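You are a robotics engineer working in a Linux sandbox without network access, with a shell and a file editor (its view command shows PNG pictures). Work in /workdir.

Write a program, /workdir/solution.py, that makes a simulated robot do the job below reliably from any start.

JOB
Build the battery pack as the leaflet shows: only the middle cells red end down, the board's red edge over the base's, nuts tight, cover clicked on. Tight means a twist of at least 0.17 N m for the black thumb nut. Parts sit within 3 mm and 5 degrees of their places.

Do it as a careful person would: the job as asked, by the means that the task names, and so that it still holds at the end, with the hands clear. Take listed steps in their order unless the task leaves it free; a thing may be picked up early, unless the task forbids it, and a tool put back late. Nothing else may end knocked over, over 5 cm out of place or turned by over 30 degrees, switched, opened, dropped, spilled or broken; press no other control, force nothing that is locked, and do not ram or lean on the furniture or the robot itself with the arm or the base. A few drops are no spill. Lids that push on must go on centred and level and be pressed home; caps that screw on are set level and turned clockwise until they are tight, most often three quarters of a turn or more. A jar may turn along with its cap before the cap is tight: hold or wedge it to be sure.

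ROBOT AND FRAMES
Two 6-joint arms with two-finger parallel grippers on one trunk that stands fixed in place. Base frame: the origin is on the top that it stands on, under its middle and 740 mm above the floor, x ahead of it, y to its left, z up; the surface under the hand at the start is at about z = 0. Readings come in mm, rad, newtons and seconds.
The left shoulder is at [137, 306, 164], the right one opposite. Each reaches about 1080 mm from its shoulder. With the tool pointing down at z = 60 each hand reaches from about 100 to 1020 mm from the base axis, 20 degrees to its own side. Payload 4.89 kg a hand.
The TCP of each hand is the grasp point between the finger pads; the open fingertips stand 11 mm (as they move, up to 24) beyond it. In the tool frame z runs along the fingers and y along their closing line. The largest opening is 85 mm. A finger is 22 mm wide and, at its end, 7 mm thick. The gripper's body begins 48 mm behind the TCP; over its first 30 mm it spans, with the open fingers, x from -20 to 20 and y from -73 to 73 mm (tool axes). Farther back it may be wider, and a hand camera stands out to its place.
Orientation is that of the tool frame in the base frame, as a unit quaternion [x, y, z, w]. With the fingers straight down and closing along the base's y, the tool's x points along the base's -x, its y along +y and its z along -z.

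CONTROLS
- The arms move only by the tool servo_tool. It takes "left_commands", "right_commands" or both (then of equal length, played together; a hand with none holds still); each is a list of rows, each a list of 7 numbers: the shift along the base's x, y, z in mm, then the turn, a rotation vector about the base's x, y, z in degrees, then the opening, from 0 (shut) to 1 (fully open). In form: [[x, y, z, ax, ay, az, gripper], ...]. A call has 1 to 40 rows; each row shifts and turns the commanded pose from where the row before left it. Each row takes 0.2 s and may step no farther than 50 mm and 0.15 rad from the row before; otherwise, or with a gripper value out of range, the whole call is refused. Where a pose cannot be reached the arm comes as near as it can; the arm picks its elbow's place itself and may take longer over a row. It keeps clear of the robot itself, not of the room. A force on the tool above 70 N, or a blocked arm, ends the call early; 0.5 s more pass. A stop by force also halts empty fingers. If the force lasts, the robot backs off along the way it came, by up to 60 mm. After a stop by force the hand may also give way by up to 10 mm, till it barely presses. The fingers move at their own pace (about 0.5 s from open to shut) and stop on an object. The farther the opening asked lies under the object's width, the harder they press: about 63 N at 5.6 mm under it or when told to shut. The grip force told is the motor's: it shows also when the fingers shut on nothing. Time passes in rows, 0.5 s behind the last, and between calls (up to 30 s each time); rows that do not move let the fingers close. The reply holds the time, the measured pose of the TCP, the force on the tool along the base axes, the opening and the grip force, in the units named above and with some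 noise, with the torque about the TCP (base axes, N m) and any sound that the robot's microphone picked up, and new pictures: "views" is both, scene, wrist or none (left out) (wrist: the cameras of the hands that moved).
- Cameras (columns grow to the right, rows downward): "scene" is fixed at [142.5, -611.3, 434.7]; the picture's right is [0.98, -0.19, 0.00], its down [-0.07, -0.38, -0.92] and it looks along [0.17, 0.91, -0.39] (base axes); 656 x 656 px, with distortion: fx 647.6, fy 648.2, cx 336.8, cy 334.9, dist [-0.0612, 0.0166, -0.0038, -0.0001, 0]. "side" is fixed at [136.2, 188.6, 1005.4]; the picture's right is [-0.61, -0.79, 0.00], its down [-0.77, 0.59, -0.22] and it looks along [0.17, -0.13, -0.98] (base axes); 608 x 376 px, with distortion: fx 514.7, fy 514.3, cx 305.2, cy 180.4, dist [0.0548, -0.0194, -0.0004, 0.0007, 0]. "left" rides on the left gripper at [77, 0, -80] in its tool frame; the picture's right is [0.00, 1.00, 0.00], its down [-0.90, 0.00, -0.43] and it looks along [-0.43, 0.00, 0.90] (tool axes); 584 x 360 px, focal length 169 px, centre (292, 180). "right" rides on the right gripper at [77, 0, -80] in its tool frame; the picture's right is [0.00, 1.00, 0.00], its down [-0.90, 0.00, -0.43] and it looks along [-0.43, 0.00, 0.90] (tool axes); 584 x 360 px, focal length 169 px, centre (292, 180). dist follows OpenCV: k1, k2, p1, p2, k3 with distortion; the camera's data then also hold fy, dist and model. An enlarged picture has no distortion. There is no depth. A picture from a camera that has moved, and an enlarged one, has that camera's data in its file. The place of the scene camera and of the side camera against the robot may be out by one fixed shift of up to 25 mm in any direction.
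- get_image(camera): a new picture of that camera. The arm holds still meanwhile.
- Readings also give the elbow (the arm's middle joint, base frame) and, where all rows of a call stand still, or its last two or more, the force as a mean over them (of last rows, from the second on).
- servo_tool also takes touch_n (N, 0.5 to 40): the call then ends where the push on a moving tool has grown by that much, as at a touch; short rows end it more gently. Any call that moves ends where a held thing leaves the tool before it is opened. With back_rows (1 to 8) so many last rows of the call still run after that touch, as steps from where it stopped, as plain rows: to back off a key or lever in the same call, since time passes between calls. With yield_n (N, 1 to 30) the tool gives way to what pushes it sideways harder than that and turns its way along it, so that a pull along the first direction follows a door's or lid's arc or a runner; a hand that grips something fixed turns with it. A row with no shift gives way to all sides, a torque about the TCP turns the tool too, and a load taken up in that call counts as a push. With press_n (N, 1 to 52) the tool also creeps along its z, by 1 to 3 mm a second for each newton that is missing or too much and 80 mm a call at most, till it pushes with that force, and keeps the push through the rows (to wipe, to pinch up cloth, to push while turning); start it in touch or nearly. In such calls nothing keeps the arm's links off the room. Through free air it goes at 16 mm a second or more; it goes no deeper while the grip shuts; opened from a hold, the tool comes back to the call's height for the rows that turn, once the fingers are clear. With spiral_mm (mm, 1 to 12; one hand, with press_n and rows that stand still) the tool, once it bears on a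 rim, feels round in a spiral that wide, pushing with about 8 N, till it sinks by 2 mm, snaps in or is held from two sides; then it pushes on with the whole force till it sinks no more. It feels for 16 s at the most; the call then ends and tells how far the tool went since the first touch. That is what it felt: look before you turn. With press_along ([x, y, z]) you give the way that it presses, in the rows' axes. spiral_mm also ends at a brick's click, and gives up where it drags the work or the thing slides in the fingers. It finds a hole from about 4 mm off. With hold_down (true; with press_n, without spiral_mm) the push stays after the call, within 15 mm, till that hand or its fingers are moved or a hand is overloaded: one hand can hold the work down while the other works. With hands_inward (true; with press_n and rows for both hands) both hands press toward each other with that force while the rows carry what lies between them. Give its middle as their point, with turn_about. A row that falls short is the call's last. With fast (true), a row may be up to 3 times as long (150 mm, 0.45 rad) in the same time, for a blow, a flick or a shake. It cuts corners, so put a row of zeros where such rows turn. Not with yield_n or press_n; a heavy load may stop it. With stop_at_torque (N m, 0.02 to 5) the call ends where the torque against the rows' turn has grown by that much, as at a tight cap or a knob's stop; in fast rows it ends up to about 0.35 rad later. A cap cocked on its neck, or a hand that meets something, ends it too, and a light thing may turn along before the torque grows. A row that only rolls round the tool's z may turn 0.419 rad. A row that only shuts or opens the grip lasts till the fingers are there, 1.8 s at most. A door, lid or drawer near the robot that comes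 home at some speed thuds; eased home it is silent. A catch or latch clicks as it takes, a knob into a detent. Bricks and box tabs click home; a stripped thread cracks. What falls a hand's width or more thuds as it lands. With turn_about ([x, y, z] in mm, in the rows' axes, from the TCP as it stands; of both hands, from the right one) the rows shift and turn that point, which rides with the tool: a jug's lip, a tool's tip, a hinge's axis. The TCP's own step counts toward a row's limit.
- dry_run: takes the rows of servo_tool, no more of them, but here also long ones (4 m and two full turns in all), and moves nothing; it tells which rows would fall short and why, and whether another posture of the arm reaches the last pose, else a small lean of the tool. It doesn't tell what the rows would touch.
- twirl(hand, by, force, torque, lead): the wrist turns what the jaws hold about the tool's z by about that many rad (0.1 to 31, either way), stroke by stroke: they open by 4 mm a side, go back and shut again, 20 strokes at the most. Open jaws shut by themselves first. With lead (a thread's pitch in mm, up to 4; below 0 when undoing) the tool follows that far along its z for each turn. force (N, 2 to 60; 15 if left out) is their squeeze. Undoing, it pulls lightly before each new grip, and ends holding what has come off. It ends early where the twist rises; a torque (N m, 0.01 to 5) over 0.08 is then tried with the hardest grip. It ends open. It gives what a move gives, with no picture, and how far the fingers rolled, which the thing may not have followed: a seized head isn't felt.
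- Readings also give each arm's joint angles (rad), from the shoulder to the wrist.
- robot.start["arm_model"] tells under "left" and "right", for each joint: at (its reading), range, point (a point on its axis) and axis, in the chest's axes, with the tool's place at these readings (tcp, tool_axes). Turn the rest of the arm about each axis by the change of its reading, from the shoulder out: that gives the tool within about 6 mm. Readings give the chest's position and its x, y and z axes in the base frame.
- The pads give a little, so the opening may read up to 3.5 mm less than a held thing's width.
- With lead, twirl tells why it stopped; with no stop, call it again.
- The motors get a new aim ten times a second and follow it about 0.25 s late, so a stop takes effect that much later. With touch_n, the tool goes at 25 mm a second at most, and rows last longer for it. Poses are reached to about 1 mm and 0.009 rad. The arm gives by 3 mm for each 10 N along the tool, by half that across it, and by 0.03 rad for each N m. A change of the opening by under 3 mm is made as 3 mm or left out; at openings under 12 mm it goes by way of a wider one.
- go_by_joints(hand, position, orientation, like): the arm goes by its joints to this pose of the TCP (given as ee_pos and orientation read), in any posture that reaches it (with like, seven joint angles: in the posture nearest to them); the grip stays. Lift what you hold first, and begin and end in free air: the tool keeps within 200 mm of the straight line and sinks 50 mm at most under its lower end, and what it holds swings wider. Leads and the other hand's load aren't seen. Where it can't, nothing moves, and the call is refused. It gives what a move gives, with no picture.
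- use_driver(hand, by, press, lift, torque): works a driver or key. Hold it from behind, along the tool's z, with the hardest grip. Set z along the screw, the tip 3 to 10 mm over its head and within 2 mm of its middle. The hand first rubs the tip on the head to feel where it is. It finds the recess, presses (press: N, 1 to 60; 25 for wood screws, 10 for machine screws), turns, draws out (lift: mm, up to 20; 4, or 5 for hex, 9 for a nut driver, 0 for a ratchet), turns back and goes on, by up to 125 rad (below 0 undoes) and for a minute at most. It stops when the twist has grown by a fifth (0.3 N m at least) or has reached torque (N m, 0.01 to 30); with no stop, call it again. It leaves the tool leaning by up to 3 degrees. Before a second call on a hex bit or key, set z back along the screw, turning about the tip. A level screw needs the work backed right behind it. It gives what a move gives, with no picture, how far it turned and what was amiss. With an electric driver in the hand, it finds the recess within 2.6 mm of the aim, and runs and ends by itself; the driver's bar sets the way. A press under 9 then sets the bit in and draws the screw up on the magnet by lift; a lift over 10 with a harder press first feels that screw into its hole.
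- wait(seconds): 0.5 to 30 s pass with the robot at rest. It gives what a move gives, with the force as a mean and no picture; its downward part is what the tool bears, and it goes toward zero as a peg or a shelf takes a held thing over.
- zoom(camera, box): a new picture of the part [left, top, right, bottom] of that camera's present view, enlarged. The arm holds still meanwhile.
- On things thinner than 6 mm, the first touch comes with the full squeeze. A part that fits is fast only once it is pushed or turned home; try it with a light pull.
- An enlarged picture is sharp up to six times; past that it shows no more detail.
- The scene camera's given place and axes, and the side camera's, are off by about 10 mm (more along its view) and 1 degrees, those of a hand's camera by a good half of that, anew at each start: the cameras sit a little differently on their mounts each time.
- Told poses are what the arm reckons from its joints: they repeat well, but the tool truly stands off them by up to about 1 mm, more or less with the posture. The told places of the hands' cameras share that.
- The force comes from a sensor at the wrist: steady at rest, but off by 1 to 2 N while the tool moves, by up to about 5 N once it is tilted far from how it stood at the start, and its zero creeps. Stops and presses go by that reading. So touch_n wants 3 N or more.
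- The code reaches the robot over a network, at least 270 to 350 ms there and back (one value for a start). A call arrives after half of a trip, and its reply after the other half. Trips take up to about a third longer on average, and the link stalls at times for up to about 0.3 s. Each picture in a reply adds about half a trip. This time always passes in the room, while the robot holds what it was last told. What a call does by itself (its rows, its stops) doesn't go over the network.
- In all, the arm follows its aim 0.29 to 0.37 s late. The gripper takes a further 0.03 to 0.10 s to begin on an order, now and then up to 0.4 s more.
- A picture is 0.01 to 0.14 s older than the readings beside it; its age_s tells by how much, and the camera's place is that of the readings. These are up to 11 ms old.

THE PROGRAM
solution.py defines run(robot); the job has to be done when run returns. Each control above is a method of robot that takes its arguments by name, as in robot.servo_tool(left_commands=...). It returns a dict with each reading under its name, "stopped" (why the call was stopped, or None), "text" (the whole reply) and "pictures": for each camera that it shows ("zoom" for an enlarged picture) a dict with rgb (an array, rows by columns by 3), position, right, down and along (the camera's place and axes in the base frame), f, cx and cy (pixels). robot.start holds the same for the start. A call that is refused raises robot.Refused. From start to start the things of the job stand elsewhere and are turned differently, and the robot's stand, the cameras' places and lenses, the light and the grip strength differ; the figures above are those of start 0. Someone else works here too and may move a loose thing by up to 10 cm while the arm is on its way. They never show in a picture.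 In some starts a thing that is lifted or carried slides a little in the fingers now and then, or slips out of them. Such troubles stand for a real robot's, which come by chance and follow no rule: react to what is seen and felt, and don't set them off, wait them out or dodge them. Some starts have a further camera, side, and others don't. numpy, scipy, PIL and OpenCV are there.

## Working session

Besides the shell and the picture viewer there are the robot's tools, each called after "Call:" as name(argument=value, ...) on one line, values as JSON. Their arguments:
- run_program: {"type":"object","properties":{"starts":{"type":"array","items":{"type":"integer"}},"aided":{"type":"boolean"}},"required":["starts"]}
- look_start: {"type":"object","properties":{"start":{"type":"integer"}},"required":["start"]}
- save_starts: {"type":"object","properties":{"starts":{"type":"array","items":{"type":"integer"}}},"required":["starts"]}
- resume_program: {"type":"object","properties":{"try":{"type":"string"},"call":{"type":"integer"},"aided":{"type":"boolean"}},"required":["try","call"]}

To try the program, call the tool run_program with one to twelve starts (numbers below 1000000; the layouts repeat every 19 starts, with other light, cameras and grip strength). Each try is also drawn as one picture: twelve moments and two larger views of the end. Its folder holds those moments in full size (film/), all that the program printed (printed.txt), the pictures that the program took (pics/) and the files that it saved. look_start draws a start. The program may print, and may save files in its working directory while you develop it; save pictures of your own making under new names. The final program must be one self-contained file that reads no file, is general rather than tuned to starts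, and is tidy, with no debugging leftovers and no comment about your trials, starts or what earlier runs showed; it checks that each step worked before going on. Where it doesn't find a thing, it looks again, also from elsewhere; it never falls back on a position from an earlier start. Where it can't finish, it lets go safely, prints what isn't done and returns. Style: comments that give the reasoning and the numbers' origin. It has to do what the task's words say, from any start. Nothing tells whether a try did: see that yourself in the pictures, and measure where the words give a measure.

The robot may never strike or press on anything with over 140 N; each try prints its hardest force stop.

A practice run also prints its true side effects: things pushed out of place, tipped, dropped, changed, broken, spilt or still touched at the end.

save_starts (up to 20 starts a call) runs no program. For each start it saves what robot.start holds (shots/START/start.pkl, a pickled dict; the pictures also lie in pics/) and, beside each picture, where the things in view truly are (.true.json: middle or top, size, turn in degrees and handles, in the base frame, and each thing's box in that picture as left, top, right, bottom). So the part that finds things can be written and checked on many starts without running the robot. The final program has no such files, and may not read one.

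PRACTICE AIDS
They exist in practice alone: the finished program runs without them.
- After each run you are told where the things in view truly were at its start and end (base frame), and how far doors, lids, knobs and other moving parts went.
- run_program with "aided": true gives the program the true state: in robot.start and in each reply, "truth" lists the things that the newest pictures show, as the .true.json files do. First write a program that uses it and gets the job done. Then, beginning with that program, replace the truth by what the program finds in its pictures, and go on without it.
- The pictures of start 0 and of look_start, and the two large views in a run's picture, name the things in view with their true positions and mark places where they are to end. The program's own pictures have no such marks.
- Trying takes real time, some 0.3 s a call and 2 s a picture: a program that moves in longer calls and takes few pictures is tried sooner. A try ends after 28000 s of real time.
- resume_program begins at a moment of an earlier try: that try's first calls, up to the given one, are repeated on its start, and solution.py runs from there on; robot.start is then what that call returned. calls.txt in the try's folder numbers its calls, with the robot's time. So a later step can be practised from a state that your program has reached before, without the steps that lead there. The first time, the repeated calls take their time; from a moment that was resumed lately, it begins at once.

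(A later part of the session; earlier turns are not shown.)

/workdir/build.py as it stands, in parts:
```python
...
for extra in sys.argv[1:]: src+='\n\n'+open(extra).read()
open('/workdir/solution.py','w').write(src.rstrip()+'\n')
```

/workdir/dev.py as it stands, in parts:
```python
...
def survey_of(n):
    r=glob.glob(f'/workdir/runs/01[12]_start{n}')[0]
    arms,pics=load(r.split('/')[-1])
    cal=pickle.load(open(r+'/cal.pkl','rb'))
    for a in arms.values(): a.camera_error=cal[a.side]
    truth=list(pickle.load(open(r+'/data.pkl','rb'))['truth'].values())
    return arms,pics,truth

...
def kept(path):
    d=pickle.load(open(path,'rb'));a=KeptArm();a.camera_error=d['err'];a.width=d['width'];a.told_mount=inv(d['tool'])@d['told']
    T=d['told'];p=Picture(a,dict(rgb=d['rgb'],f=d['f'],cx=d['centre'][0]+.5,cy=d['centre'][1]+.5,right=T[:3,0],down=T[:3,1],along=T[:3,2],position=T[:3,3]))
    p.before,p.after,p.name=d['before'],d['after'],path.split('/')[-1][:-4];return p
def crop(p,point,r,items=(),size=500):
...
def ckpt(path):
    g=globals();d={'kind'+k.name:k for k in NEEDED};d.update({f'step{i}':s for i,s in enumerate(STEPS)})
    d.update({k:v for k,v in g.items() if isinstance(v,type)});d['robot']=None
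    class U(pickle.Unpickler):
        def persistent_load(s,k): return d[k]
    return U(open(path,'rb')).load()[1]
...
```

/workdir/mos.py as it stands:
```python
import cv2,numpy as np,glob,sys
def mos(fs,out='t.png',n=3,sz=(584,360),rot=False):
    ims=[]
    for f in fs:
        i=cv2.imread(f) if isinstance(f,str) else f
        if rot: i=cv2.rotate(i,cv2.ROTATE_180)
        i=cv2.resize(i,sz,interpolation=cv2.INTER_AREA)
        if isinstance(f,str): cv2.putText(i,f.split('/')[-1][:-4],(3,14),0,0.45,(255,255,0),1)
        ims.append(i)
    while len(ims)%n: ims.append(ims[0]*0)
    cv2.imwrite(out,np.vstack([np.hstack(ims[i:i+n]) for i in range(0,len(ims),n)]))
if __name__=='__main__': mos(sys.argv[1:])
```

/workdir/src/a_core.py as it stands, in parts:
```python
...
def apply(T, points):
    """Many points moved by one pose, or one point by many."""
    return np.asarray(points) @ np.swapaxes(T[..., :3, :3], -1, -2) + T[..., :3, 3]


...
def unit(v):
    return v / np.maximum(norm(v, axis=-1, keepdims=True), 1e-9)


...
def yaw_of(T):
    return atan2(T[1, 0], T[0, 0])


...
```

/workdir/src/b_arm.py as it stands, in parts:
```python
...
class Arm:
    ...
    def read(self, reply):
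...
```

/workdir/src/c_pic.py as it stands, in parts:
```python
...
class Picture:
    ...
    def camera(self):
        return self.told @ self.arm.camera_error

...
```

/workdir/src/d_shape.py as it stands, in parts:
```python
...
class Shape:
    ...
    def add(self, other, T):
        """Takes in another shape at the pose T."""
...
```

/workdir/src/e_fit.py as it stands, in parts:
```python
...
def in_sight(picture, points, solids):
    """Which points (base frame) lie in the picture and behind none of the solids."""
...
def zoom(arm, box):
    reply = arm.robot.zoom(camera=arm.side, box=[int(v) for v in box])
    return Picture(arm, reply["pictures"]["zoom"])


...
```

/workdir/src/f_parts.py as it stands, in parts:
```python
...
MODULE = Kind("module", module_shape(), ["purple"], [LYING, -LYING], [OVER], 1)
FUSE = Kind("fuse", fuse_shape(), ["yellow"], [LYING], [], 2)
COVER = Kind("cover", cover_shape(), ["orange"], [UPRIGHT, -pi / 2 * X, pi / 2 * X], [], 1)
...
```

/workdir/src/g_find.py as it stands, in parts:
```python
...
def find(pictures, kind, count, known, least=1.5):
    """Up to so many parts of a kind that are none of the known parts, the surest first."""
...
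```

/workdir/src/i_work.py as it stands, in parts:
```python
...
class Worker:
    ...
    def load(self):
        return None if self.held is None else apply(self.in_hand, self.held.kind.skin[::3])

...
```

```bash
cd /workdir && cat runs/035_start0/notes.txt | cut -c1-260; cat runs/035_start0/printed.txt | head
```

```text
681 1195s w8 chosen module right 1 90 46 11.50 [0. 0. 0.] 36 6.50
683 1205s w11 sight module[1.94,1.85,1.64] 1.00 0.90 at [148.8 109.5   7. ] d [ 0.62  0.39 -0.76] r [-0.34 -0.2   0.41]
686 1210s w15 sight module[1.91,1.85,1.43] 0.97 0.90 at [148.8 109.5   6.9] d [-0.    0.04 -0.03] r [-0.05  0.04  0.25]
689 1218s w20 gripped module 25.90 0.00 at [-7.2 -0.4 19.9] d [-0.23 -0.44  0.28] r [-0.12  0.03 -0.68]
694 1230s w30 in hand module0.92 0.92 0.90 at [347.2 269.7  61.8] d [-0.27 -0.49 -0.04] r [ 0.08 -0.86 -0.04]
701 1245s w42 sight module[1.94,1.86,1.62] 1.00 0.90 at [347.1 270.6   7. ] d [-0.3   0.7   0.17] r [ 0.42 -0.37  0.42]
705 1245s w44 chosen module right 0 45 46 11.50 [0. 0. 0.] 36 5.70
707 1257s w50 sight module[2.02,1.93,1.49] 0.98 1.00 at [346.7 270.3   7. ] d [-0.4  -0.35  0.02] r [-0.23  0.22 -0.11]
711 1264s w55 sight module[2.01,1.91,1.47] 0.97 1.00 at [346.6 270.3   7. ] d [-0.1  -0.03  0.01] r [-0.15 -0.04  0.11]
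714 1271s w59 gripped module 25.90 0.00 at [-0.1 -0.3 28.3] d [-0.09 -0.26 -0.36] r [ 0.11  0.46 -0.  ]
720 1288s w76 sight pack[1.74] 0.86 0.85 at [252.  119.1   0.2] d [ 0.84 -0.97  0.04] r [-0.33 -0.5  -0.06]
720 1288s w76 on pack board 0.92 0.81 at [251.8 119.3  79.3] d [ 0.02 -0.04  0.1 ] r [0.   0.08 0.02]
723 1292s w84 in hand module0.83 0.83 1.00 at [250.9 135.2 119.9] d [0.08 0.03 0.07] r [-0.08  0.08 -0.08]
731 1307s w138 in hand module0.83 0.83 1.00 at [250.2 134.8  96.1] d [ 0.26 -0.24  0.28] r [-0.04  0.3  -0.11]
731 1307s w138 plug 0 6.64 2.80 3.84 [-0.5 -5.7  0.6]
734 1313s w148 sight pack[1.53] 0.74 0.74 at [251.5 119.4   0.6] d [-0.43  0.27  0.33] r [ 0.15  0.19 -0.11]
734 1313s w148 on pack module 0.73 0.85 at [250.5 135.3  93.2] d [-0.04 -0.03  0.63] r [-0.23  0.08 -1.85]
739 1326s w160 on top 2.89
741 1332s w185 pressed heard: snap -0.91
743 1334s w192 sight pack[1.62] 0.74 0.84 at [251.8 119.5   0.1] d [ 0.22  0.11 -0.42] r [-0.05  0.06  0.02]
743 1334s w192 on pack module 0.99 0.87 at [250.9 135.5  92.6] d [ 0.03 -0.04  0.43] r [-0.28  0.09 -0.12]
743 CHECKPOINT s14
747 1334s w194 chosen fuse right 0 45 31 4.70 [0. 0. 0.] 29 3.30
749 1343s w198 sight fuse[1.97,1.22,1.67] 0.93 1.00 at [345.3 -27.8   2.8] d [-0.65 -0.17 -0.45] r [-0.48 -0.11  0.09]
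752 1348s w202 sight fuse[1.83,1.49,1.42] 0.96 0.83 at [345.5 -27.7   2.8] d [0.13 0.06 0.01] r [-0.   -0.   -0.04]
755 1354s w206 gripped fuse 18.80 0.00 at [-2.4 -0.4 30.1] d [ 0.49 -0.4   0.3 ] r [ 0.    0.04 -0.12]
760 1365s w216 sight pack[1.3] 0.76 0.50 at [251.4 119.    0.4] d [-0.32 -0.49  0.28] r [0.   0.01 0.02]
760 1365s w216 on pack board 0.93 0.25 at [251.6 119.2  79.6] d [0.01 0.16 0.22] r [ 0.18 -0.17  0.  ]
763 1369s w225 in hand fuse0.75 0.75 0.96 at [252.1 103.7 128. ] d [0.15 0.2  0.04] r [-0.    0.97 -0.06]
773 1388s w302 in hand fuse0.68 0.97 0.00 at [252.9 102.9  84.1] d [9.58 0.4  9.06] r [-0.09 -5.58  0.14]
773 1388s w302 plug 0 -8.38 2.20 -8.49 [1.4 0.8 3.1]
776 1394s w314 sight pack[1.19] 0.65 0.49 at [251.5 118.9   0.6] d [ 0.04 -0.15  0.2 ] r [-0.37 -0.08 -0.08]
776 1394s w314 on pack fuse 0.84 0.87 at [252.9 103.6  94.1] d [0.34 0.04 1.4 ] r [-0.13  1.4  -0.11]
781 1407s w325 on top 3.83
783 1412s w347 pressed heard: snap -0.87
785 1415s w353 sight pack[1.49] 0.67 0.79 at [251.9 119.8   0.2] d [ 0.42  0.93 -0.45] r [ 0.61 -0.21  0.03]
785 1415s w353 on pack fuse 0.56 1.00 at [252.7 103.6  91.5] d [ 0.    0.13 -0.65] r [-1.56 -0.11  0.72]
785 CHECKPOINT s15
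793 1430s w364 chosen cover left 0 0 34 11.50 [0. 0. 0.] 24 6.40
795 1438s w368 sight cover[2.0,1.96] 0.96 1.00 at [474.2 338.9  -0.5] d [-0.1   0.46  0.81] r [ 0.07  0.16 -0.14]
798 1443s w371 sight cover[2.0,1.96] 0.98 0.98 at [474.1 338.7  -0.7] d [-0.06 -0.19 -0.23] r [-0.04 -0.05  0.05]
801 1449s w375 gripped cover 13.90 0.00 at [  0.4   0.2 138.1] d [0.39 0.18 0.02] r [-0.07  0.12 -0.09]
806 1461s w388 sight pack[1.36] 0.82 0.51 at [251.1 118.8   0.2] d [-0.85 -0.99  0.  ] r [-0.67  0.44  0.13]
809 1465s w392 in hand cover0.89 0.89 0.92 at [250.6 118.3 121.5] d [-0.51  0.08  0.54] r [-0.06 -0.09  0.07]
814 1474s w400 settled cover 0.00 0.00 at [251.7 119.4 247.2] d [ 0.07 -0.36 -0.64] r [-0.13  0.12  0.14]
817 1488s w424 down 1.06 [-0.3  1.3  0.2]
819 1493s w446 cover heard: snap -0.64
822 1498s w452 sight pack[1.84] 0.97 0.83 at [251.2 119.8  -0.1] d [ 0.11  0.92 -0.26] r [ 0.27 -0.13  0.18]
822 1498s w452 on pack cover 0.96 0.82 at [251.4 119.4   5.7] d [ 0.24 -0.35 -0.23] r [-0.08 -0.12  0.04]
829 1513s w465 on top 0.65
831 1518s w484 pressed  1.55
833 1521s w487 sight pack[1.93] 0.98 0.92 at [251.1 119.6  -0. ] d [-0.07 -0.17  0.06] r [-0.08 -0.01 -0.03]
833 1521s w487 on pack cover 0.98 0.91 at [251.3 119.4   5.8] d [ 0.16 -0.23 -0.13] r [-0.13 -0.09  0.02]
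833 CHECKPOINT s16
calls 833 sim 1521 wall 487
```

View /workdir/runs/035_start0/film.png

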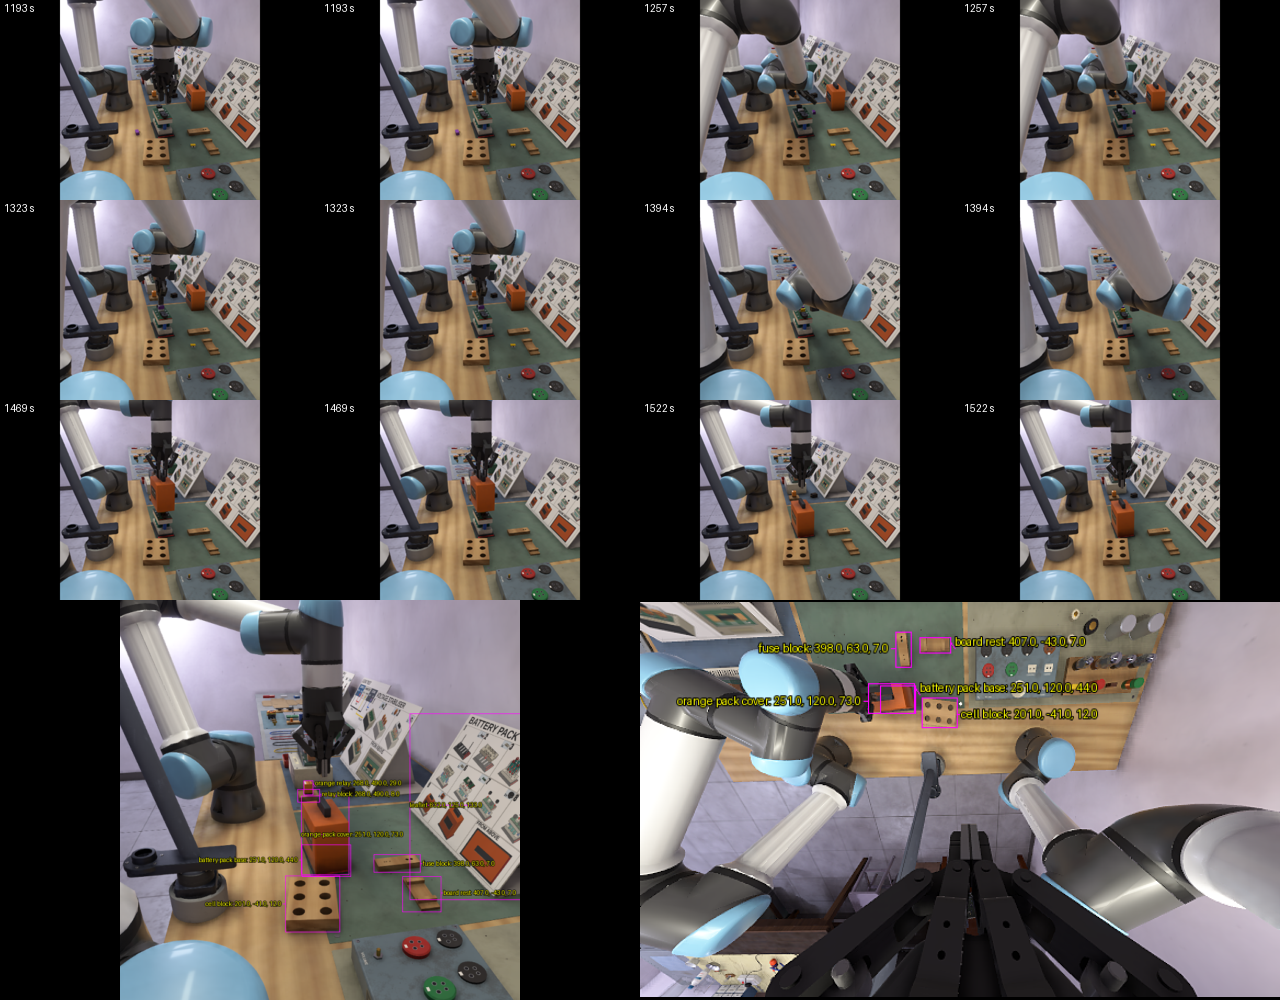

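```bash
cd /workdir; ls *.png *.jpg 2>/dev/null | head -40; ls runs/035_start0 | head -50; python - <<'EOF'
import json,glob
for n in (0,1,2,3,4,7):
    for f in glob.glob(f'/workdir/shots/{n}/pics/*.true.json'):
        d=json.load(open(f))
        items=d if isinstance(d,list) else d.get('things',d)
        for t in (items if isinstance(items,list) else items.values()):
            if 'cover' in str(t.get('name','')): print(n,f[-20:],{k:v for k,v in t.items() if k!='box'})
EOF
```

```text
ov_scene.png
ov_side.png
t.png
t2.png
calls.txt
film
film.png
log.txt
n0683_sight_module.jpg
n0683_sight_module.pkl
n0686_sight_module.jpg
n0686_sight_module.pkl
n0694_inhand_module.jpg
n0694_inhand_module.pkl
n0701_sight_module.jpg
n0701_sight_module.pkl
n0707_sight_module.jpg
n0707_sight_module.pkl
n0711_sight_module.jpg
n0711_sight_module.pkl
n0720_onpack_board.jpg
n0720_onpack_board.pkl
n0720_sight_pack.jpg
n0720_sight_pack.pkl
n0723_inhand_module.jpg
n0723_inhand_module.pkl
n0731_inhand_module.jpg
n0731_inhand_module.pkl
n0734_onpack_module.jpg
n0734_onpack_module.pkl
n0734_sight_pack.jpg
n0734_sight_pack.pkl
n0743_onpack_module.jpg
n0743_onpack_module.pkl
n0743_sight_pack.jpg
n0743_sight_pack.pkl
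n0749_sight_fuse.jpg
n0749_sight_fuse.pkl
n0752_sight_fuse.jpg
n0752_sight_fuse.pkl
n0760_onpack_board.jpg
n0760_onpack_board.pkl
n0760_sight_pack.jpg
n0760_sight_pack.pkl
n0763_inhand_fuse.jpg
n0763_inhand_fuse.pkl
n0773_inhand_fuse.jpg
n0773_inhand_fuse.pkl
n0776_onpack_fuse.jpg
n0776_onpack_fuse.pkl
n0776_sight_pack.jpg
n0776_sight_pack.pkl
n0785_onpack_fuse.jpg
n0785_onpack_fuse.pkl
```

```bash
cd /workdir && export OMP_NUM_THREADS=1 && ls shots/0 shots/0/* | head -20; cat > /tmp/a.py <<'EOF'
exec(open('dev.py').read())
for n in (0,1,2,3,4,5):
    arms,pics,truth=survey_of(n)
    t=[x for x in truth if 'cover' in x['name']]; b=[x for x in truth if 'base' in x['name']]
    f=find(pics,COVER,1,[])
    print(n,[{k:v for k,v in x.items() if k in('middle','size','turn','turned','turn_deg')} for x in t+b], f[0].middle, np.degrees(yaw_of(f[0].pose)))
    if n==0:
        print(t)
        L=[x for x in truth if 'leaflet' in x['name']]; print(L)
EOF
python - < /tmp/a.py; ls runs | head -12
```

```text
shots/0/start.pkl

shots/0:
pics
start.pkl

shots/0/pics:
000_left.json
000_left.png
000_left.true.json
000_right.json
000_right.png
000_right.true.json
000_scene.json
000_scene.png
000_scene.true.json
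000_side.json
000_side.png
000_side.true.json
003_start0
004_start0
005_start0
006_start0
007_start7
008_start2
009_start0
009_start1
009_start5
009_start7
010_start14
010_start5Traceback (most recent call last):
  File "<stdin>", line 3, in <module>
  File "<string>", line 47, in survey_of
IndexError: list index out of range
```

```bash
cd /workdir && export OMP_NUM_THREADS=1 && ls runs | tr '\n' ' '; sed -n 60,140p dev.py; python - <<'EOF'
import json
print(str(json.load(open('/workdir/shots/0/pics/000_scene.true.json')))[:900])
EOF
```

```text
003_start0 004_start0 005_start0 006_start0 007_start7 008_start2 009_start0 009_start1 009_start5 009_start7 010_start14 010_start5 011_start19 011_start20 011_start21 011_start22 011_start23 011_start24 011_start25 011_start26 011_start27 011_start28 012_start29 012_start30 012_start31 012_start32 012_start33 012_start34 012_start35 012_start36 012_start37 013_start0 014_start0 015_start0 016_start0 017_start0 018_start0 019_start0 020_start0 021_start0 022_start0 023_start0 024_start0 025_start0 026_start0 027_start0 028_start0 029_start0 030_start0 031_start0 032_start0 033_start0 034_start0 035_start0     out=[]
    for p in best_views(pics,kind,apply(T,kind.blot))[0][:n]:
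        im=draw(p,[(kind.shape,T)],k);c=p.project(apply(T,kind.middle))*k
        r=int(max(60,1.3*k*kind.radius*p.f/norm(T[:3,3]-p.camera[:3,3])))
        out.append(cv2.resize(cv2.getRectSubPix(im,(2*r,2*r),tuple(map(float,c))),(size,size),interpolation=cv2.INTER_AREA))
    return out+[np.zeros((size,size,3),np.uint8)]*(n-len(out))

def cloud_image(cl,known):
    im=np.zeros((700,1080,3),np.uint8)
    for p in known:
        for x,y,z in p.skin: im[int(np.clip(639-x,0,699)),int(np.clip(599-y,0,1079))]=140
    cl=cl[np.argsort(cl[:,2])];col=cv2.applyColorMap(np.uint8(np.clip(np.sqrt(cl[:,2]/200),0,1)*255)[:,None],cv2.COLORMAP_TURBO)[:,0]
    for (x,y,z),c in zip(cl,col): cv2.circle(im,(int(599-y),int(639-x)),2,tuple(map(int,c)),-1)
    return im
def stored(n):
    return pickle.load(open(f'/tmp/cloud{n}.pkl','rb')),[Part(KINDS[k],T) for k,T in pickle.load(open(f'/tmp/known{n}.pkl','rb'))]

class KeptArm: pass
def kept(path):
    d=pickle.load(open(path,'rb'));a=KeptArm();a.camera_error=d['err'];a.width=d['width'];a.told_mount=inv(d['tool'])@d['told']
    T=d['told'];p=Picture(a,dict(rgb=d['rgb'],f=d['f'],cx=d['centre'][0]+.5,cy=d['centre'][1]+.5,right=T[:3,0],down=T[:3,1],along=T[:3,2],position=T[:3,3]))
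    p.before,p.after,p.name=d['before'],d['after'],path.split('/')[-1][:-4];return p
def crop(p,point,r,items=(),size=500):
    c=p.project(point);rp=r*p.f/norm(point-p.camera[:3,3]);k=size/2/rp
    M=np.array([[k,0,size/2-k*c[0]],[0,k,size/2-k*c[1]]]);im=cv2.warpAffine(p.rgb[...,::-1].copy(),M,(size,size),flags=cv2.INTER_CUBIC)
    for shape,T in items:
        m=EdgeMatch(p,shape,T,0.5)
        for u,f,o in zip(p.project(apply(T,m.local)),m.found,m.offsets):
            cv2.circle(im,tuple(int(v) for v in (M@[*u,1])*8),12,(0,255,0) if f and abs(o)<1 else (255,0,255),-1,cv2.LINE_AA,3)
    return im

def ckpt(path):
    g=globals();d={'kind'+k.name:k for k in NEEDED};d.update({f'step{i}':s for i,s in enumerate(STEPS)})
    d.update({k:v for k,v in g.items() if isinstance(v,type)});d['robot']=None
    class U(pickle.Unpickler):
        def persistent_load(s,k): return d[k]
    return U(open(path,'rb')).load()[1]
def bench_image(b,extra=()):
    im=cloud_image(b.bench.columns.data,b.bench.parts)
    for pts in extra:
        for x,y,z in pts: cv2.circle(im,(int(599-y),int(639-x)),1,(255,255,255) if z<60 else (255,0,255),-1)
    return im
{'time_s': 0.0, 'things': [{'name': 'battery pack base', 'centre': [252.0, 118.0, 44.0], 'size': [138.0, 76.0, 89.0], 'yaw': -84.0, 'tilt': 0, 'foot_top_z': [0.0, 89.0], 'box': [297, 352, 380, 453]}, {'name': 'cell holder', 'centre': [342.0, 246.0, 9.0], 'size': [116.0, 58.0, 18.0], 'yaw': -176.0, 'tilt': 0, 'foot_top_z': [0.0, 18.0], 'box': [338, 356, 421, 391]}, {'name': 'cell holder', 'centre': [341.0, 380.0, 9.0], 'size': [116.0, 58.0, 18.0], 'yaw': 83.0, 'tilt': 0, 'foot_top_z': [0.0, 18.0], 'box': [340, 322, 380, 360]}, {'name': 'teal cell', 'centre': [178.0, -38.0, 38.0], 'size': [18.0, 18.0, 65.0], 'yaw': 82.0, 'tilt': 0, 'foot_top_z':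 [6.0, 71.0], 'box': [284, 446, 303, 492]}, {'name': 'teal cell', 'centre': [184.0, 3.0, 38.0], 'size': [18.0, 18.0, 65.0], 'yaw': 152.0, 'tilt': 180, 'foot_top_z': [6.0, 71.0], 'box': [286, 425, 303, 468]}, {'name': 'teal cell', 'centre': [177.0, -
```

```bash
cd /workdir && export OMP_NUM_THREADS=1 && cat > /tmp/a.py <<'EOF'
exec(open('dev.py').read())
for n in (19,20,21,22):
    arms,pics,truth=survey_of(n)
    t=[x for x in truth if 'cover' in x['name']]
    f=find(pics,COVER,1,[])
    print(n,[{k:v for k,v in x.items() if k!='box'} for x in t], f[0].middle, np.degrees(yaw_of(f[0].pose)))
b=ckpt('runs/035_start0/s15.ckpt'); print([(p.kind.name,p.middle,np.degrees(yaw_of(p.pose))) for p in b.bench.parts])
EOF
python - < /tmp/a.py; ls runs/035_start0/film runs/035_start0/pics | head -40; ls runs/00[3-6]_start0/pics | head -30
```

```text
19 [] [474.91 339.03  65.5 ] 87.1824586696874
20 [] [478.23 248.9   65.5 ] 95.57812356604222
21 [] [465.89 303.26  65.5 ] 91.53184445846473
22 [] [411.29 243.73  65.5 ] 70.83357315415276
[('cover', array([474.35, 338.23,  64.18]), np.float64(87.09879525380114)), ('pack', array([251.72, 119.6 ,  53.17]), np.float64(-86.21762291557894))]
runs/035_start0/film:
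00_1193s.png
01_1193s.png
02_1257s.png
03_1257s.png
04_1323s.png
05_1323s.png
06_1394s.png
07_1394s.png
08_1469s.png
09_1469s.png
10_1522s.png
11_1522s.png

runs/035_start0/pics:
745_zoom.json
745_zoom.png
757_zoom.json
757_zoom.png
760_zoom.json
760_zoom.png
768_zoom.json
768_zoom.png
775_zoom.json
775_zoom.png
782_zoom.json
782_zoom.png
786_zoom.json
786_zoom.png
795_zoom.json
795_zoom.png
798_zoom.json
798_zoom.png
806_zoom.json
806_zoom.png
809_zoom.json
809_zoom.png
819_zoom.json
819_zoom.png
825_zoom.jsonls: cannot access 'runs/00[3-6]_start0/pics': No such file or directory
```

```bash
cd /workdir && export OMP_NUM_THREADS=1 && python - <<'EOF'
import json,glob
for n in range(0,19):
    s=set()
    for f in glob.glob(f'/workdir/shots/{n}/pics/*.true.json'):
        for t in json.load(open(f))['things']:
            if 'cover' in t['name']: s.add(str({k:v for k,v in t.items() if k not in('box','name')}))
    if n<6: print(n,s)
EOF
python - <<'EOF'
import cv2,glob
from mos import mos
fs=['start0/pics/000_scene.png']
im=cv2.imread('shots/0/pics/000_scene.png'); print(im.shape)
a=cv2.resize(im[220:480,470:656],None,fx=4,fy=4,interpolation=cv2.INTER_CUBIC)
cv2.imwrite('/tmp/v.png',a)
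EOF
ls runs/00*/ | head -60; ls /tmp/*.png | head -40
```

```text
0 set()
1 set()
2 set()
3 set()
4 set()
5 set()
(656, 656, 3)
runs/003_start0/:
calls.txt
film.png
printed.txt
solution.py

runs/004_start0/:
calls.txt
film.png
printed.txt
solution.py

runs/005_start0/:
calls.txt
film.png
printed.txt
solution.py

runs/006_start0/:
calls.txt
film.png
printed.txt
solution.py

runs/007_start7/:
calls.txt
data.pkl
film.png
printed.txt
solution.py

runs/008_start2/:
calls.txt
data.pkl
film.png
printed.txt
solution.py

runs/009_start0/:
calls.txt
data.pkl
film.png
printed.txt
solution.py

runs/009_start1/:
calls.txt
data.pkl
film.png
printed.txt
solution.py

runs/009_start5/:
calls.txt
data.pkl
film.png
printed.txt
solution.py

runs/009_start7/:
/tmp/m.png
/tmp/v.png
```

```bash
cd /workdir && cat > solution.py <<'EOF'
import cv2
def run(robot):
    for i,box in enumerate(([470,230,656,416],[520,330,656,470],[300,230,480,410])):
        p=robot.zoom(camera='scene',box=box)['pictures']['zoom']; cv2.imwrite(f'z{i}.png',p['rgb'][...,::-1])
    for i in range(1):
        r=robot.servo_tool(right_commands=[[0,20,0,0,-7,0,1]]*6+[[0,0,0,0,0,0,1]]*2,views='wrist'); cv2.imwrite('w.png',r['pictures']['right']['rgb'][...,::-1])
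        r=robot.servo_tool(right_commands=[[-10,0,0,0,-7,0,1]]*6+[[0,0,0,0,0,0,1]]*2,views='wrist'); cv2.imwrite('w2.png',r['pictures']['right']['rgb'][...,::-1])
EOF
python - <<'EOF'
s=open('/workdir/solution.py').read()
s=s[:s.index('    for i in range(1):')]
open('/workdir/solution.py','w').write(s)
EOF
cat solution.py
```

```text
import cv2
def run(robot):
    for i,box in enumerate(([470,230,656,416],[520,330,656,470],[300,230,480,410])):
        p=robot.zoom(camera='scene',box=box)['pictures']['zoom']; cv2.imwrite(f'z{i}.png',p['rgb'][...,::-1])
```

Call:
run_program(starts=[0], aided=true)

```text
start 0: the program ran to its end; ended at 2 s after 3 calls; force stops 0; side effects: none; picture: runs/036_start0/film.png
truly, at the start (base frame, mm): battery pack base middle [252.0, 118.0, 44.0], turned -84.0 degrees; cell holder middle [342.0, 246.0, 9.0], turned -176.0 degrees; cell holder middle [341.0, 380.0, 9.0], turned 83.0 degrees; teal cell middle [178.0, -38.0, 38.0], turned 82.0 degrees; teal cell middle [184.0, 3.0, 38.0], turned 152.0 degrees; teal cell middle [177.0, -157.0, 32.0], turned -12.0 degrees; teal cell middle [266.0, 12.0, 32.0], turned -156.0 degrees; teal cell middle [217.0, -86.0, 38.0], turned 2.0 degrees; teal cell middle [223.0, -45.0, 38.0], turned 72.0 degrees; blue spacer middle [238.0, 287.0, 15.0], turned 85.0 degrees; blue spacer middle [306.0, -117.0, 15.0], turned 15.0 degrees; green contact board middle [452.0, -39.0, 16.0], turned 176.0 degrees; black thumb nut middle [418.0, 160.0, 8.0], turned 79.0 degrees; black thumb nut middle [478.0, 221.0, 8.0], turned -55.0 degrees; yellow blade fuse middle [346.0, -25.0, 3.0], turned -99.0 degrees; purple balance module middle [145.0, 109.0, 7.0], turned 10.0 degrees
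truly, at the end (base frame, mm): battery pack base middle [252.0, 118.0, 44.0], turned -84.0 degrees; cell holder middle [342.0, 246.0, 9.0], turned -176.0 degrees; cell holder middle [341.0, 380.0, 9.0], turned 83.0 degrees; teal cell middle [178.0, -38.0, 38.0], turned 82.0 degrees; teal cell middle [184.0, 3.0, 38.0], turned 152.0 degrees; teal cell middle [177.0, -157.0, 32.0], turned -12.0 degrees; teal cell middle [266.0, 12.0, 32.0], turned -156.0 degrees; teal cell middle [217.0, -86.0, 38.0], turned 2.0 degrees; teal cell middle [223.0, -45.0, 38.0], turned 72.0 degrees; blue spacer middle [238.0, 287.0, 15.0], turned 85.0 degrees; blue spacer middle [306.0, -117.0, 15.0], turned 15.0 degrees; green contact board middle [452.0, -39.0, 16.0], turned 176.0 degrees; black thumb nut middle [418.0, 160.0, 8.0], turned 79.0 degrees; black thumb nut middle [478.0, 221.0, 8.0], turned -55.0 degrees; yellow blade fuse middle [346.0, -25.0, 3.0], turned -99.0 degrees; purple balance module middle [145.0, 109.0, 7.0], turned 10.0 degrees
```

```bash
cd /workdir && python - <<'EOF'
import cv2,numpy as np
a=[cv2.imread(f'runs/036_start0/z{i}.png') for i in range(3)]
print([x.shape for x in a])
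h=min(x.shape[0] for x in a)
cv2.imwrite('/tmp/v.png',np.hstack([cv2.resize(x,(int(x.shape[1]*600/x.shape[0]),600)) for x in a[:2]]))
EOF
```

```text
[(656, 656, 3), (656, 656, 3), (656, 656, 3)]
```

View /tmp/v.png

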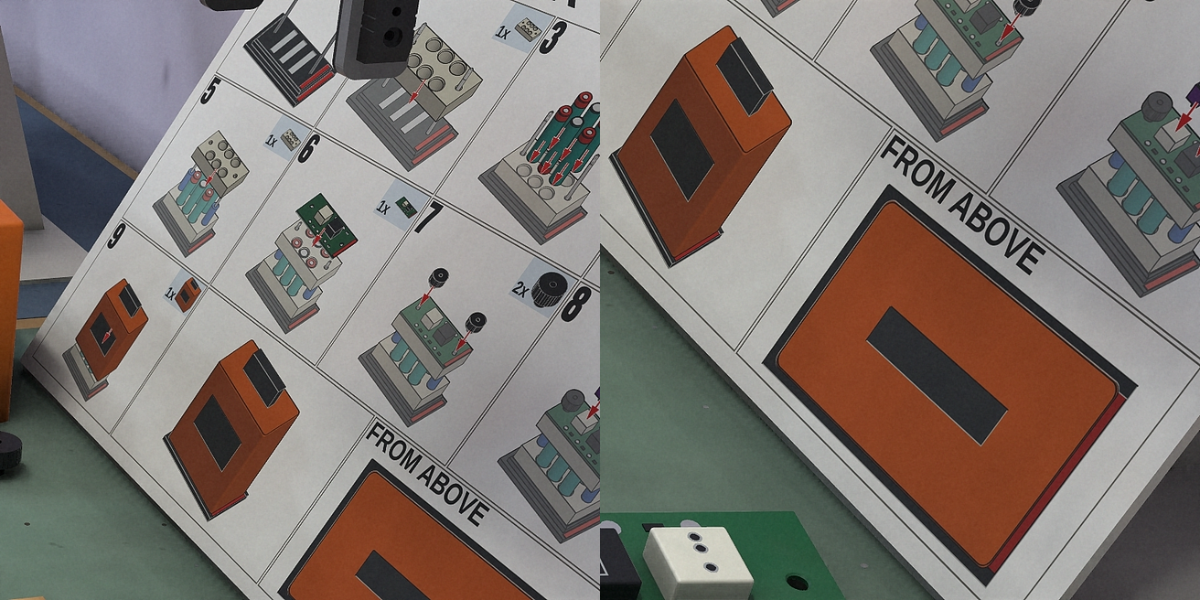

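View /workdir/start0/pics/000_scene.png

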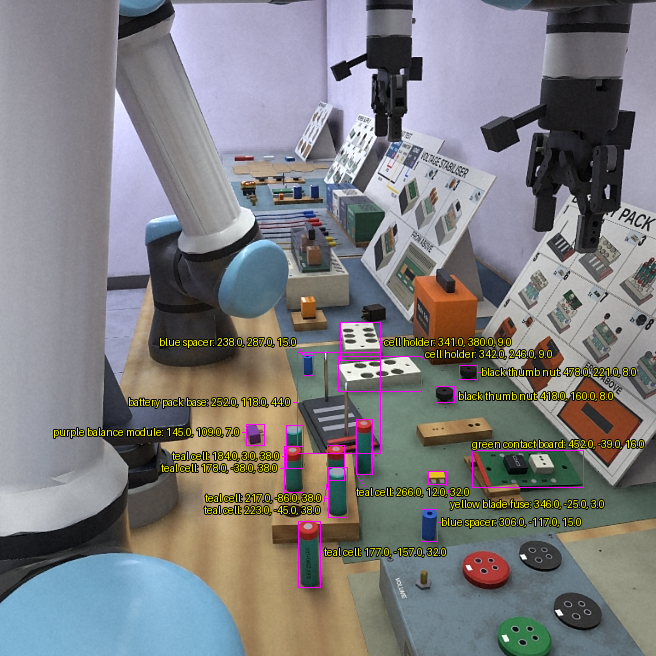

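```bash
cd /workdir && ls runs/035_start0/*cover*.jpg; python - <<'EOF'
from mos import mos
import glob
fs=sorted(glob.glob('/workdir/runs/035_start0/*cover*.jpg'))+['/workdir/runs/035_start0/n0806_sight_pack.jpg']
mos(fs,'/tmp/v.png',3,(584,360))
EOF
```

```text
runs/035_start0/n0795_sight_cover.jpg
runs/035_start0/n0798_sight_cover.jpg
runs/035_start0/n0809_inhand_cover.jpg
runs/035_start0/n0822_onpack_cover.jpg
runs/035_start0/n0833_onpack_cover.jpg
```

View /tmp/v.png

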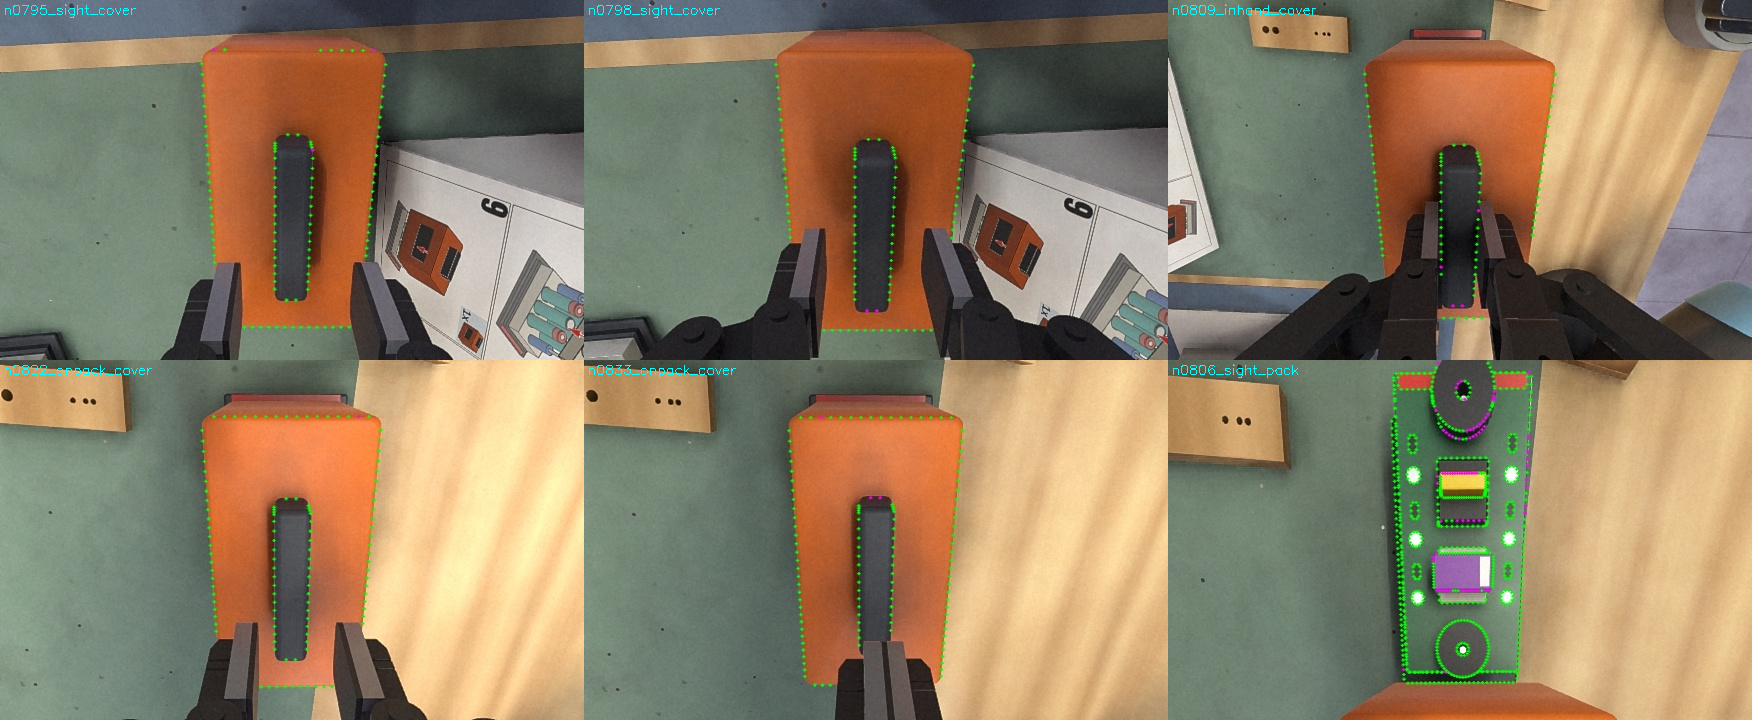

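```bash
cd /workdir && export OMP_NUM_THREADS=1 && cat > /tmp/a.py <<'EOF'
exec(open('dev.py').read())
rows=[]
for n in (19,22,26):
    arms,pics,truth=survey_of(n)
    f=find(pics,COVER,1,[])[0]; T=f.pose
    print(n,f.middle,np.degrees(yaw_of(T)),T[2,:3])
    row=[]
    for side in (-1,1):
        c=apply(T,[0,side*35,60]); nrm=T[:3,1]*side
        sc=[(unit(p.camera[:3,3]-c)@nrm)*in_sight(p,c[None]+nrm,())[0] for p in pics]
        for i in np.argsort(sc)[::-1][:2]:
            im=crop(pics[i],c,90,[(COVER.shape,T)],300); cv2.putText(im,f'{n} side{side} {sc[i]:.2f}',(5,20),0,.6,(255,255,0),2); row.append(im)
    rows.append(np.hstack(row))
cv2.imwrite('/tmp/v.png',np.vstack(rows))
EOF
python - < /tmp/a.py
```

```text
19 [474.91 339.03  65.5 ] 87.1824586696874 [0. 0. 1.]
22 [411.29 243.73  65.5 ] 70.83357315415276 [-0. -0.  1.]
26 [399.71 241.57  35.  ] 92.39797258923532 [ 0. -1.  0.]
```

View /tmp/v.png

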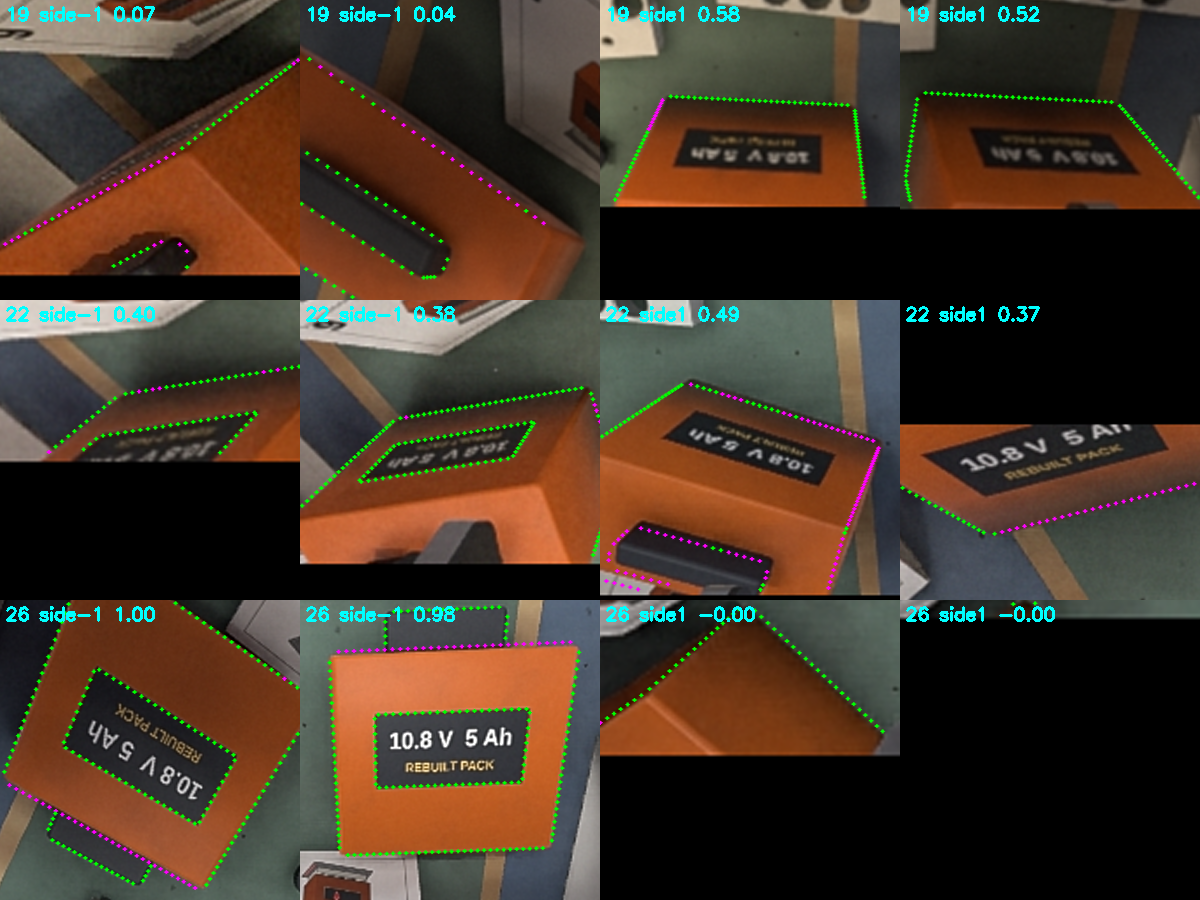

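```bash
cd /workdir && sed -n 60,194p src/d_shape.py; export OMP_NUM_THREADS=1 && cat > /tmp/a.py <<'EOF'
exec(open('dev.py').read())
fs=['n0683_sight_module','n0701_sight_module','n0707_sight_module','n0723_inhand_module','n0734_onpack_module','n0743_onpack_module','n0763_inhand_fuse','n0773_inhand_fuse']
ims=[]
for f in fs:
    p=kept(f'runs/035_start0/{f}.pkl'); k=FUSE if 'fuse' in f else MODULE
    T=p.before if '773' in f else p.after
    ims.append(crop(p,apply(T,k.middle),20,[(k.shape,T)],400))
cv2.imwrite('/tmp/v.png',np.vstack([np.hstack(ims[:4]),np.hstack(ims[4:])]))
EOF
python - < /tmp/a.py
```

```text
def rod(radius, z, x=0.0, y=0.0):
    return Solid(shift(x, y, np.mean(z)), [radius, radius, abs(z[1] - z[0]) / 2], True)


class Shape:
    """What a part looks like. `step` is the distance between the samples of its edges."""

    def __init__(self, step=3.0, is_round=False):
        self.step, self.is_round, self.solids = step, is_round, []
        # An edge sample: point, tangent and the normals of the two faces that meet there.
        self.edges, self.roundings = np.zeros((0, 4, 3)), np.zeros(0)
        # A sample of a cylinder's side: point on the axis and the axis.
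        self.sides, self.radii = np.zeros((0, 2, 3)), np.zeros(0)
        # A spot: point and normal.
        self.spots, self.colours = np.zeros((0, 2, 3)), np.zeros(0, "U8")

    def add_edges(self, points, tangents, first, second, rounding=0.0):
        rows = np.stack(np.broadcast_arrays(points, tangents, first, second), axis=1)
        self.edges = np.r_[self.edges, rows]
        self.roundings = np.r_[self.roundings, np.full(len(rows), rounding)]

    def add_spots(self, points, normals, colour):
        if colour:
            rows = np.stack(np.broadcast_arrays(points, normals), axis=1)
            self.spots = np.r_[self.spots, rows]
            self.colours = np.r_[self.colours, [colour] * len(rows)]

    def uncolour(self, solid, margin=0.7):
        """Drops the spots that something new covers."""
        keep = solid.distance(self.spots[:, 0]) > margin
        self.spots, self.colours = self.spots[keep], self.colours[keep]

    def add_face_spots(self, middle, half, normal, colour):
        inner = np.maximum(half - 0.5, 0)
        lines = [spread(-h, h, 2 * self.step) for h in inner]
        self.add_spots(middle + np.array(np.meshgrid(*lines)).reshape(3, -1).T, normal, colour)

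    def line(self, a, b, facing):
        a, b = np.array([a, b], float)
        self.add_edges(a + spread(0, 1, self.step / norm(b - a))[:, None] * (b - a), unit(b - a), facing, facing)

    def box(self, x, y, z, colour, rounding=0.0, slack=0.15):
        solid = block(x, y, z, slack + 0.35 * rounding)
        middle, half, axes = solid.T[:3, 3], solid.half, np.eye(3)
        self.uncolour(solid)
        self.solids.append(solid)
        for i, j, k in ((0, 1, 2), (1, 2, 0), (2, 0, 1)):
            along = spread(rounding - half[i], half[i] - rounding, self.step)[:, None] * axes[i]
            for first, second in itertools.product((axes[j], -axes[j]), (axes[k], -axes[k])):
                corner = middle + (first + second) * (half - rounding)
                self.add_edges(corner + along, axes[i], first, second, rounding)
            for normal in (axes[i], -axes[i]):
                self.add_face_spots(middle + normal * half, (half - rounding) * (1 - axes[i]), normal, colour)
        return self

    def circle(self, radius, step):
        angles = spread(0, 2 * pi, min(step / radius, 0.6))
        return np.c_[np.cos(angles), np.sin(angles), 0 * angles]

    def cylinder(self, radius, z, colour, x=0.0, y=0.0, rims=(-1, 1), rounding=0.0):
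        solid = rod(radius, z, x, y)
        solid.slack += 0.35 * rounding
        self.uncolour(solid)
        self.solids.append(solid)
        outward = self.circle(radius, self.step)
        for end in rims:
            middle = np.array([x, y, z[end > 0]])
            rim = middle + radius * outward - rounding * (outward + end * Z)
            self.add_edges(rim, np.cross(Z, outward), outward, end * Z, rounding)
            self.add_spots(middle + 0.75 * radius * outward[::2], end * Z, colour)
        axis = np.array([[[x, y, height], Z] for height in spread(*z, self.step)])
        self.sides = np.r_[self.sides, axis]
        self.radii = np.r_[self.radii, np.full(len(axis), radius)]
        for height in spread(*z, 3 * self.step):
            self.add_spots([x, y, height] + radius * outward[::2], outward[::2], colour)
        return self

    def disc(self, radius, x, y, z, colour, up=1):
        """A round mark or hole on a face that looks up or down."""
        self.uncolour(rod(radius, (z - 1, z + 1), x, y))
        outward = self.circle(radius, self.step)
        self.add_edges([x, y, z] + radius * outward, np.cross(Z, outward), up * Z, up * Z)
        self.add_spots([x, y, z] + 0.5 * radius * outward[::3], up * Z, colour)
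        return self

    def patch(self, x, y, z, normal, colour):
        """A rectangular mark on a face; its range along the normal has no length."""
        solid = block(x, y, z)
        middle, half = solid.T[:3, 3], solid.half
        self.uncolour(solid)
        flat = [axis for axis in np.eye(3) if axis @ normal == 0]
        for along, across in (flat, flat[::-1]):
            steps = spread(-half @ along, half @ along, self.step)[:, None] * along
            for side in (-1, 1):
                self.add_edges(middle + side * across * half + steps, along, normal, normal)
        self.add_face_spots(middle, half, normal, colour)
        return self

    def add(self, other, T):
        """Takes in another shape at the pose T."""
        def moved(rows):
            rows = rows @ T[:3, :3].T
            rows[:, 0] += T[:3, 3]
            return rows
        self.solids += [solid.moved(T) for solid in other.solids]
        self.edges = np.r_[self.edges, moved(other.edges)]
        self.sides = np.r_[self.sides, moved(other.sides)]
        self.spots = np.r_[self.spots, moved(other.spots)]
        self.roundings = np.r_[self.roundings, other.roundings]
        self.radii = np.r_[self.radii, other.radii]
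        self.colours = np.r_[self.colours, other.colours]
        return self

    def outline(self, eye):
        """Points and tangents of the edges that face an eye given in the shape's frame."""
        points, tangents, first, second = self.edges.transpose(1, 0, 2)
        view = unit(eye - points)
        a, b = (first * view).sum(axis=1), (second * view).sum(axis=1)
        crease = np.minimum(a, b) > 0
        # A rounded edge shows only as a silhouette, where the view grazes the rounding.
        shows = (np.maximum(a, b) > 0.15) & ~(crease & (self.roundings > 0) & (np.minimum(a, b) > 0.1))
        grazed = unit(first * abs(b)[:, None] + second * abs(a)[:, None])
        points = points + self.roundings[:, None] * grazed
        centres, axes = self.sides.transpose(1, 0, 2)
        toward = eye - centres - axes * ((eye - centres) * axes).sum(axis=1, keepdims=True)
        near = self.radii / np.maximum(norm(toward, axis=1), 1e-6)
        outside = near < 0.6
        ahead = unit(toward) * (self.radii * near)[:, None]
        aside = np.cross(axes, unit(toward)) * (self.radii * np.sqrt(abs(1 - near ** 2)))[:, None]
        return (np.r_[points[shows], (centres + ahead + aside)[outside], (centres + ahead - aside)[outside]],
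                np.r_[tangents[shows], axes[outside], axes[outside]])
```

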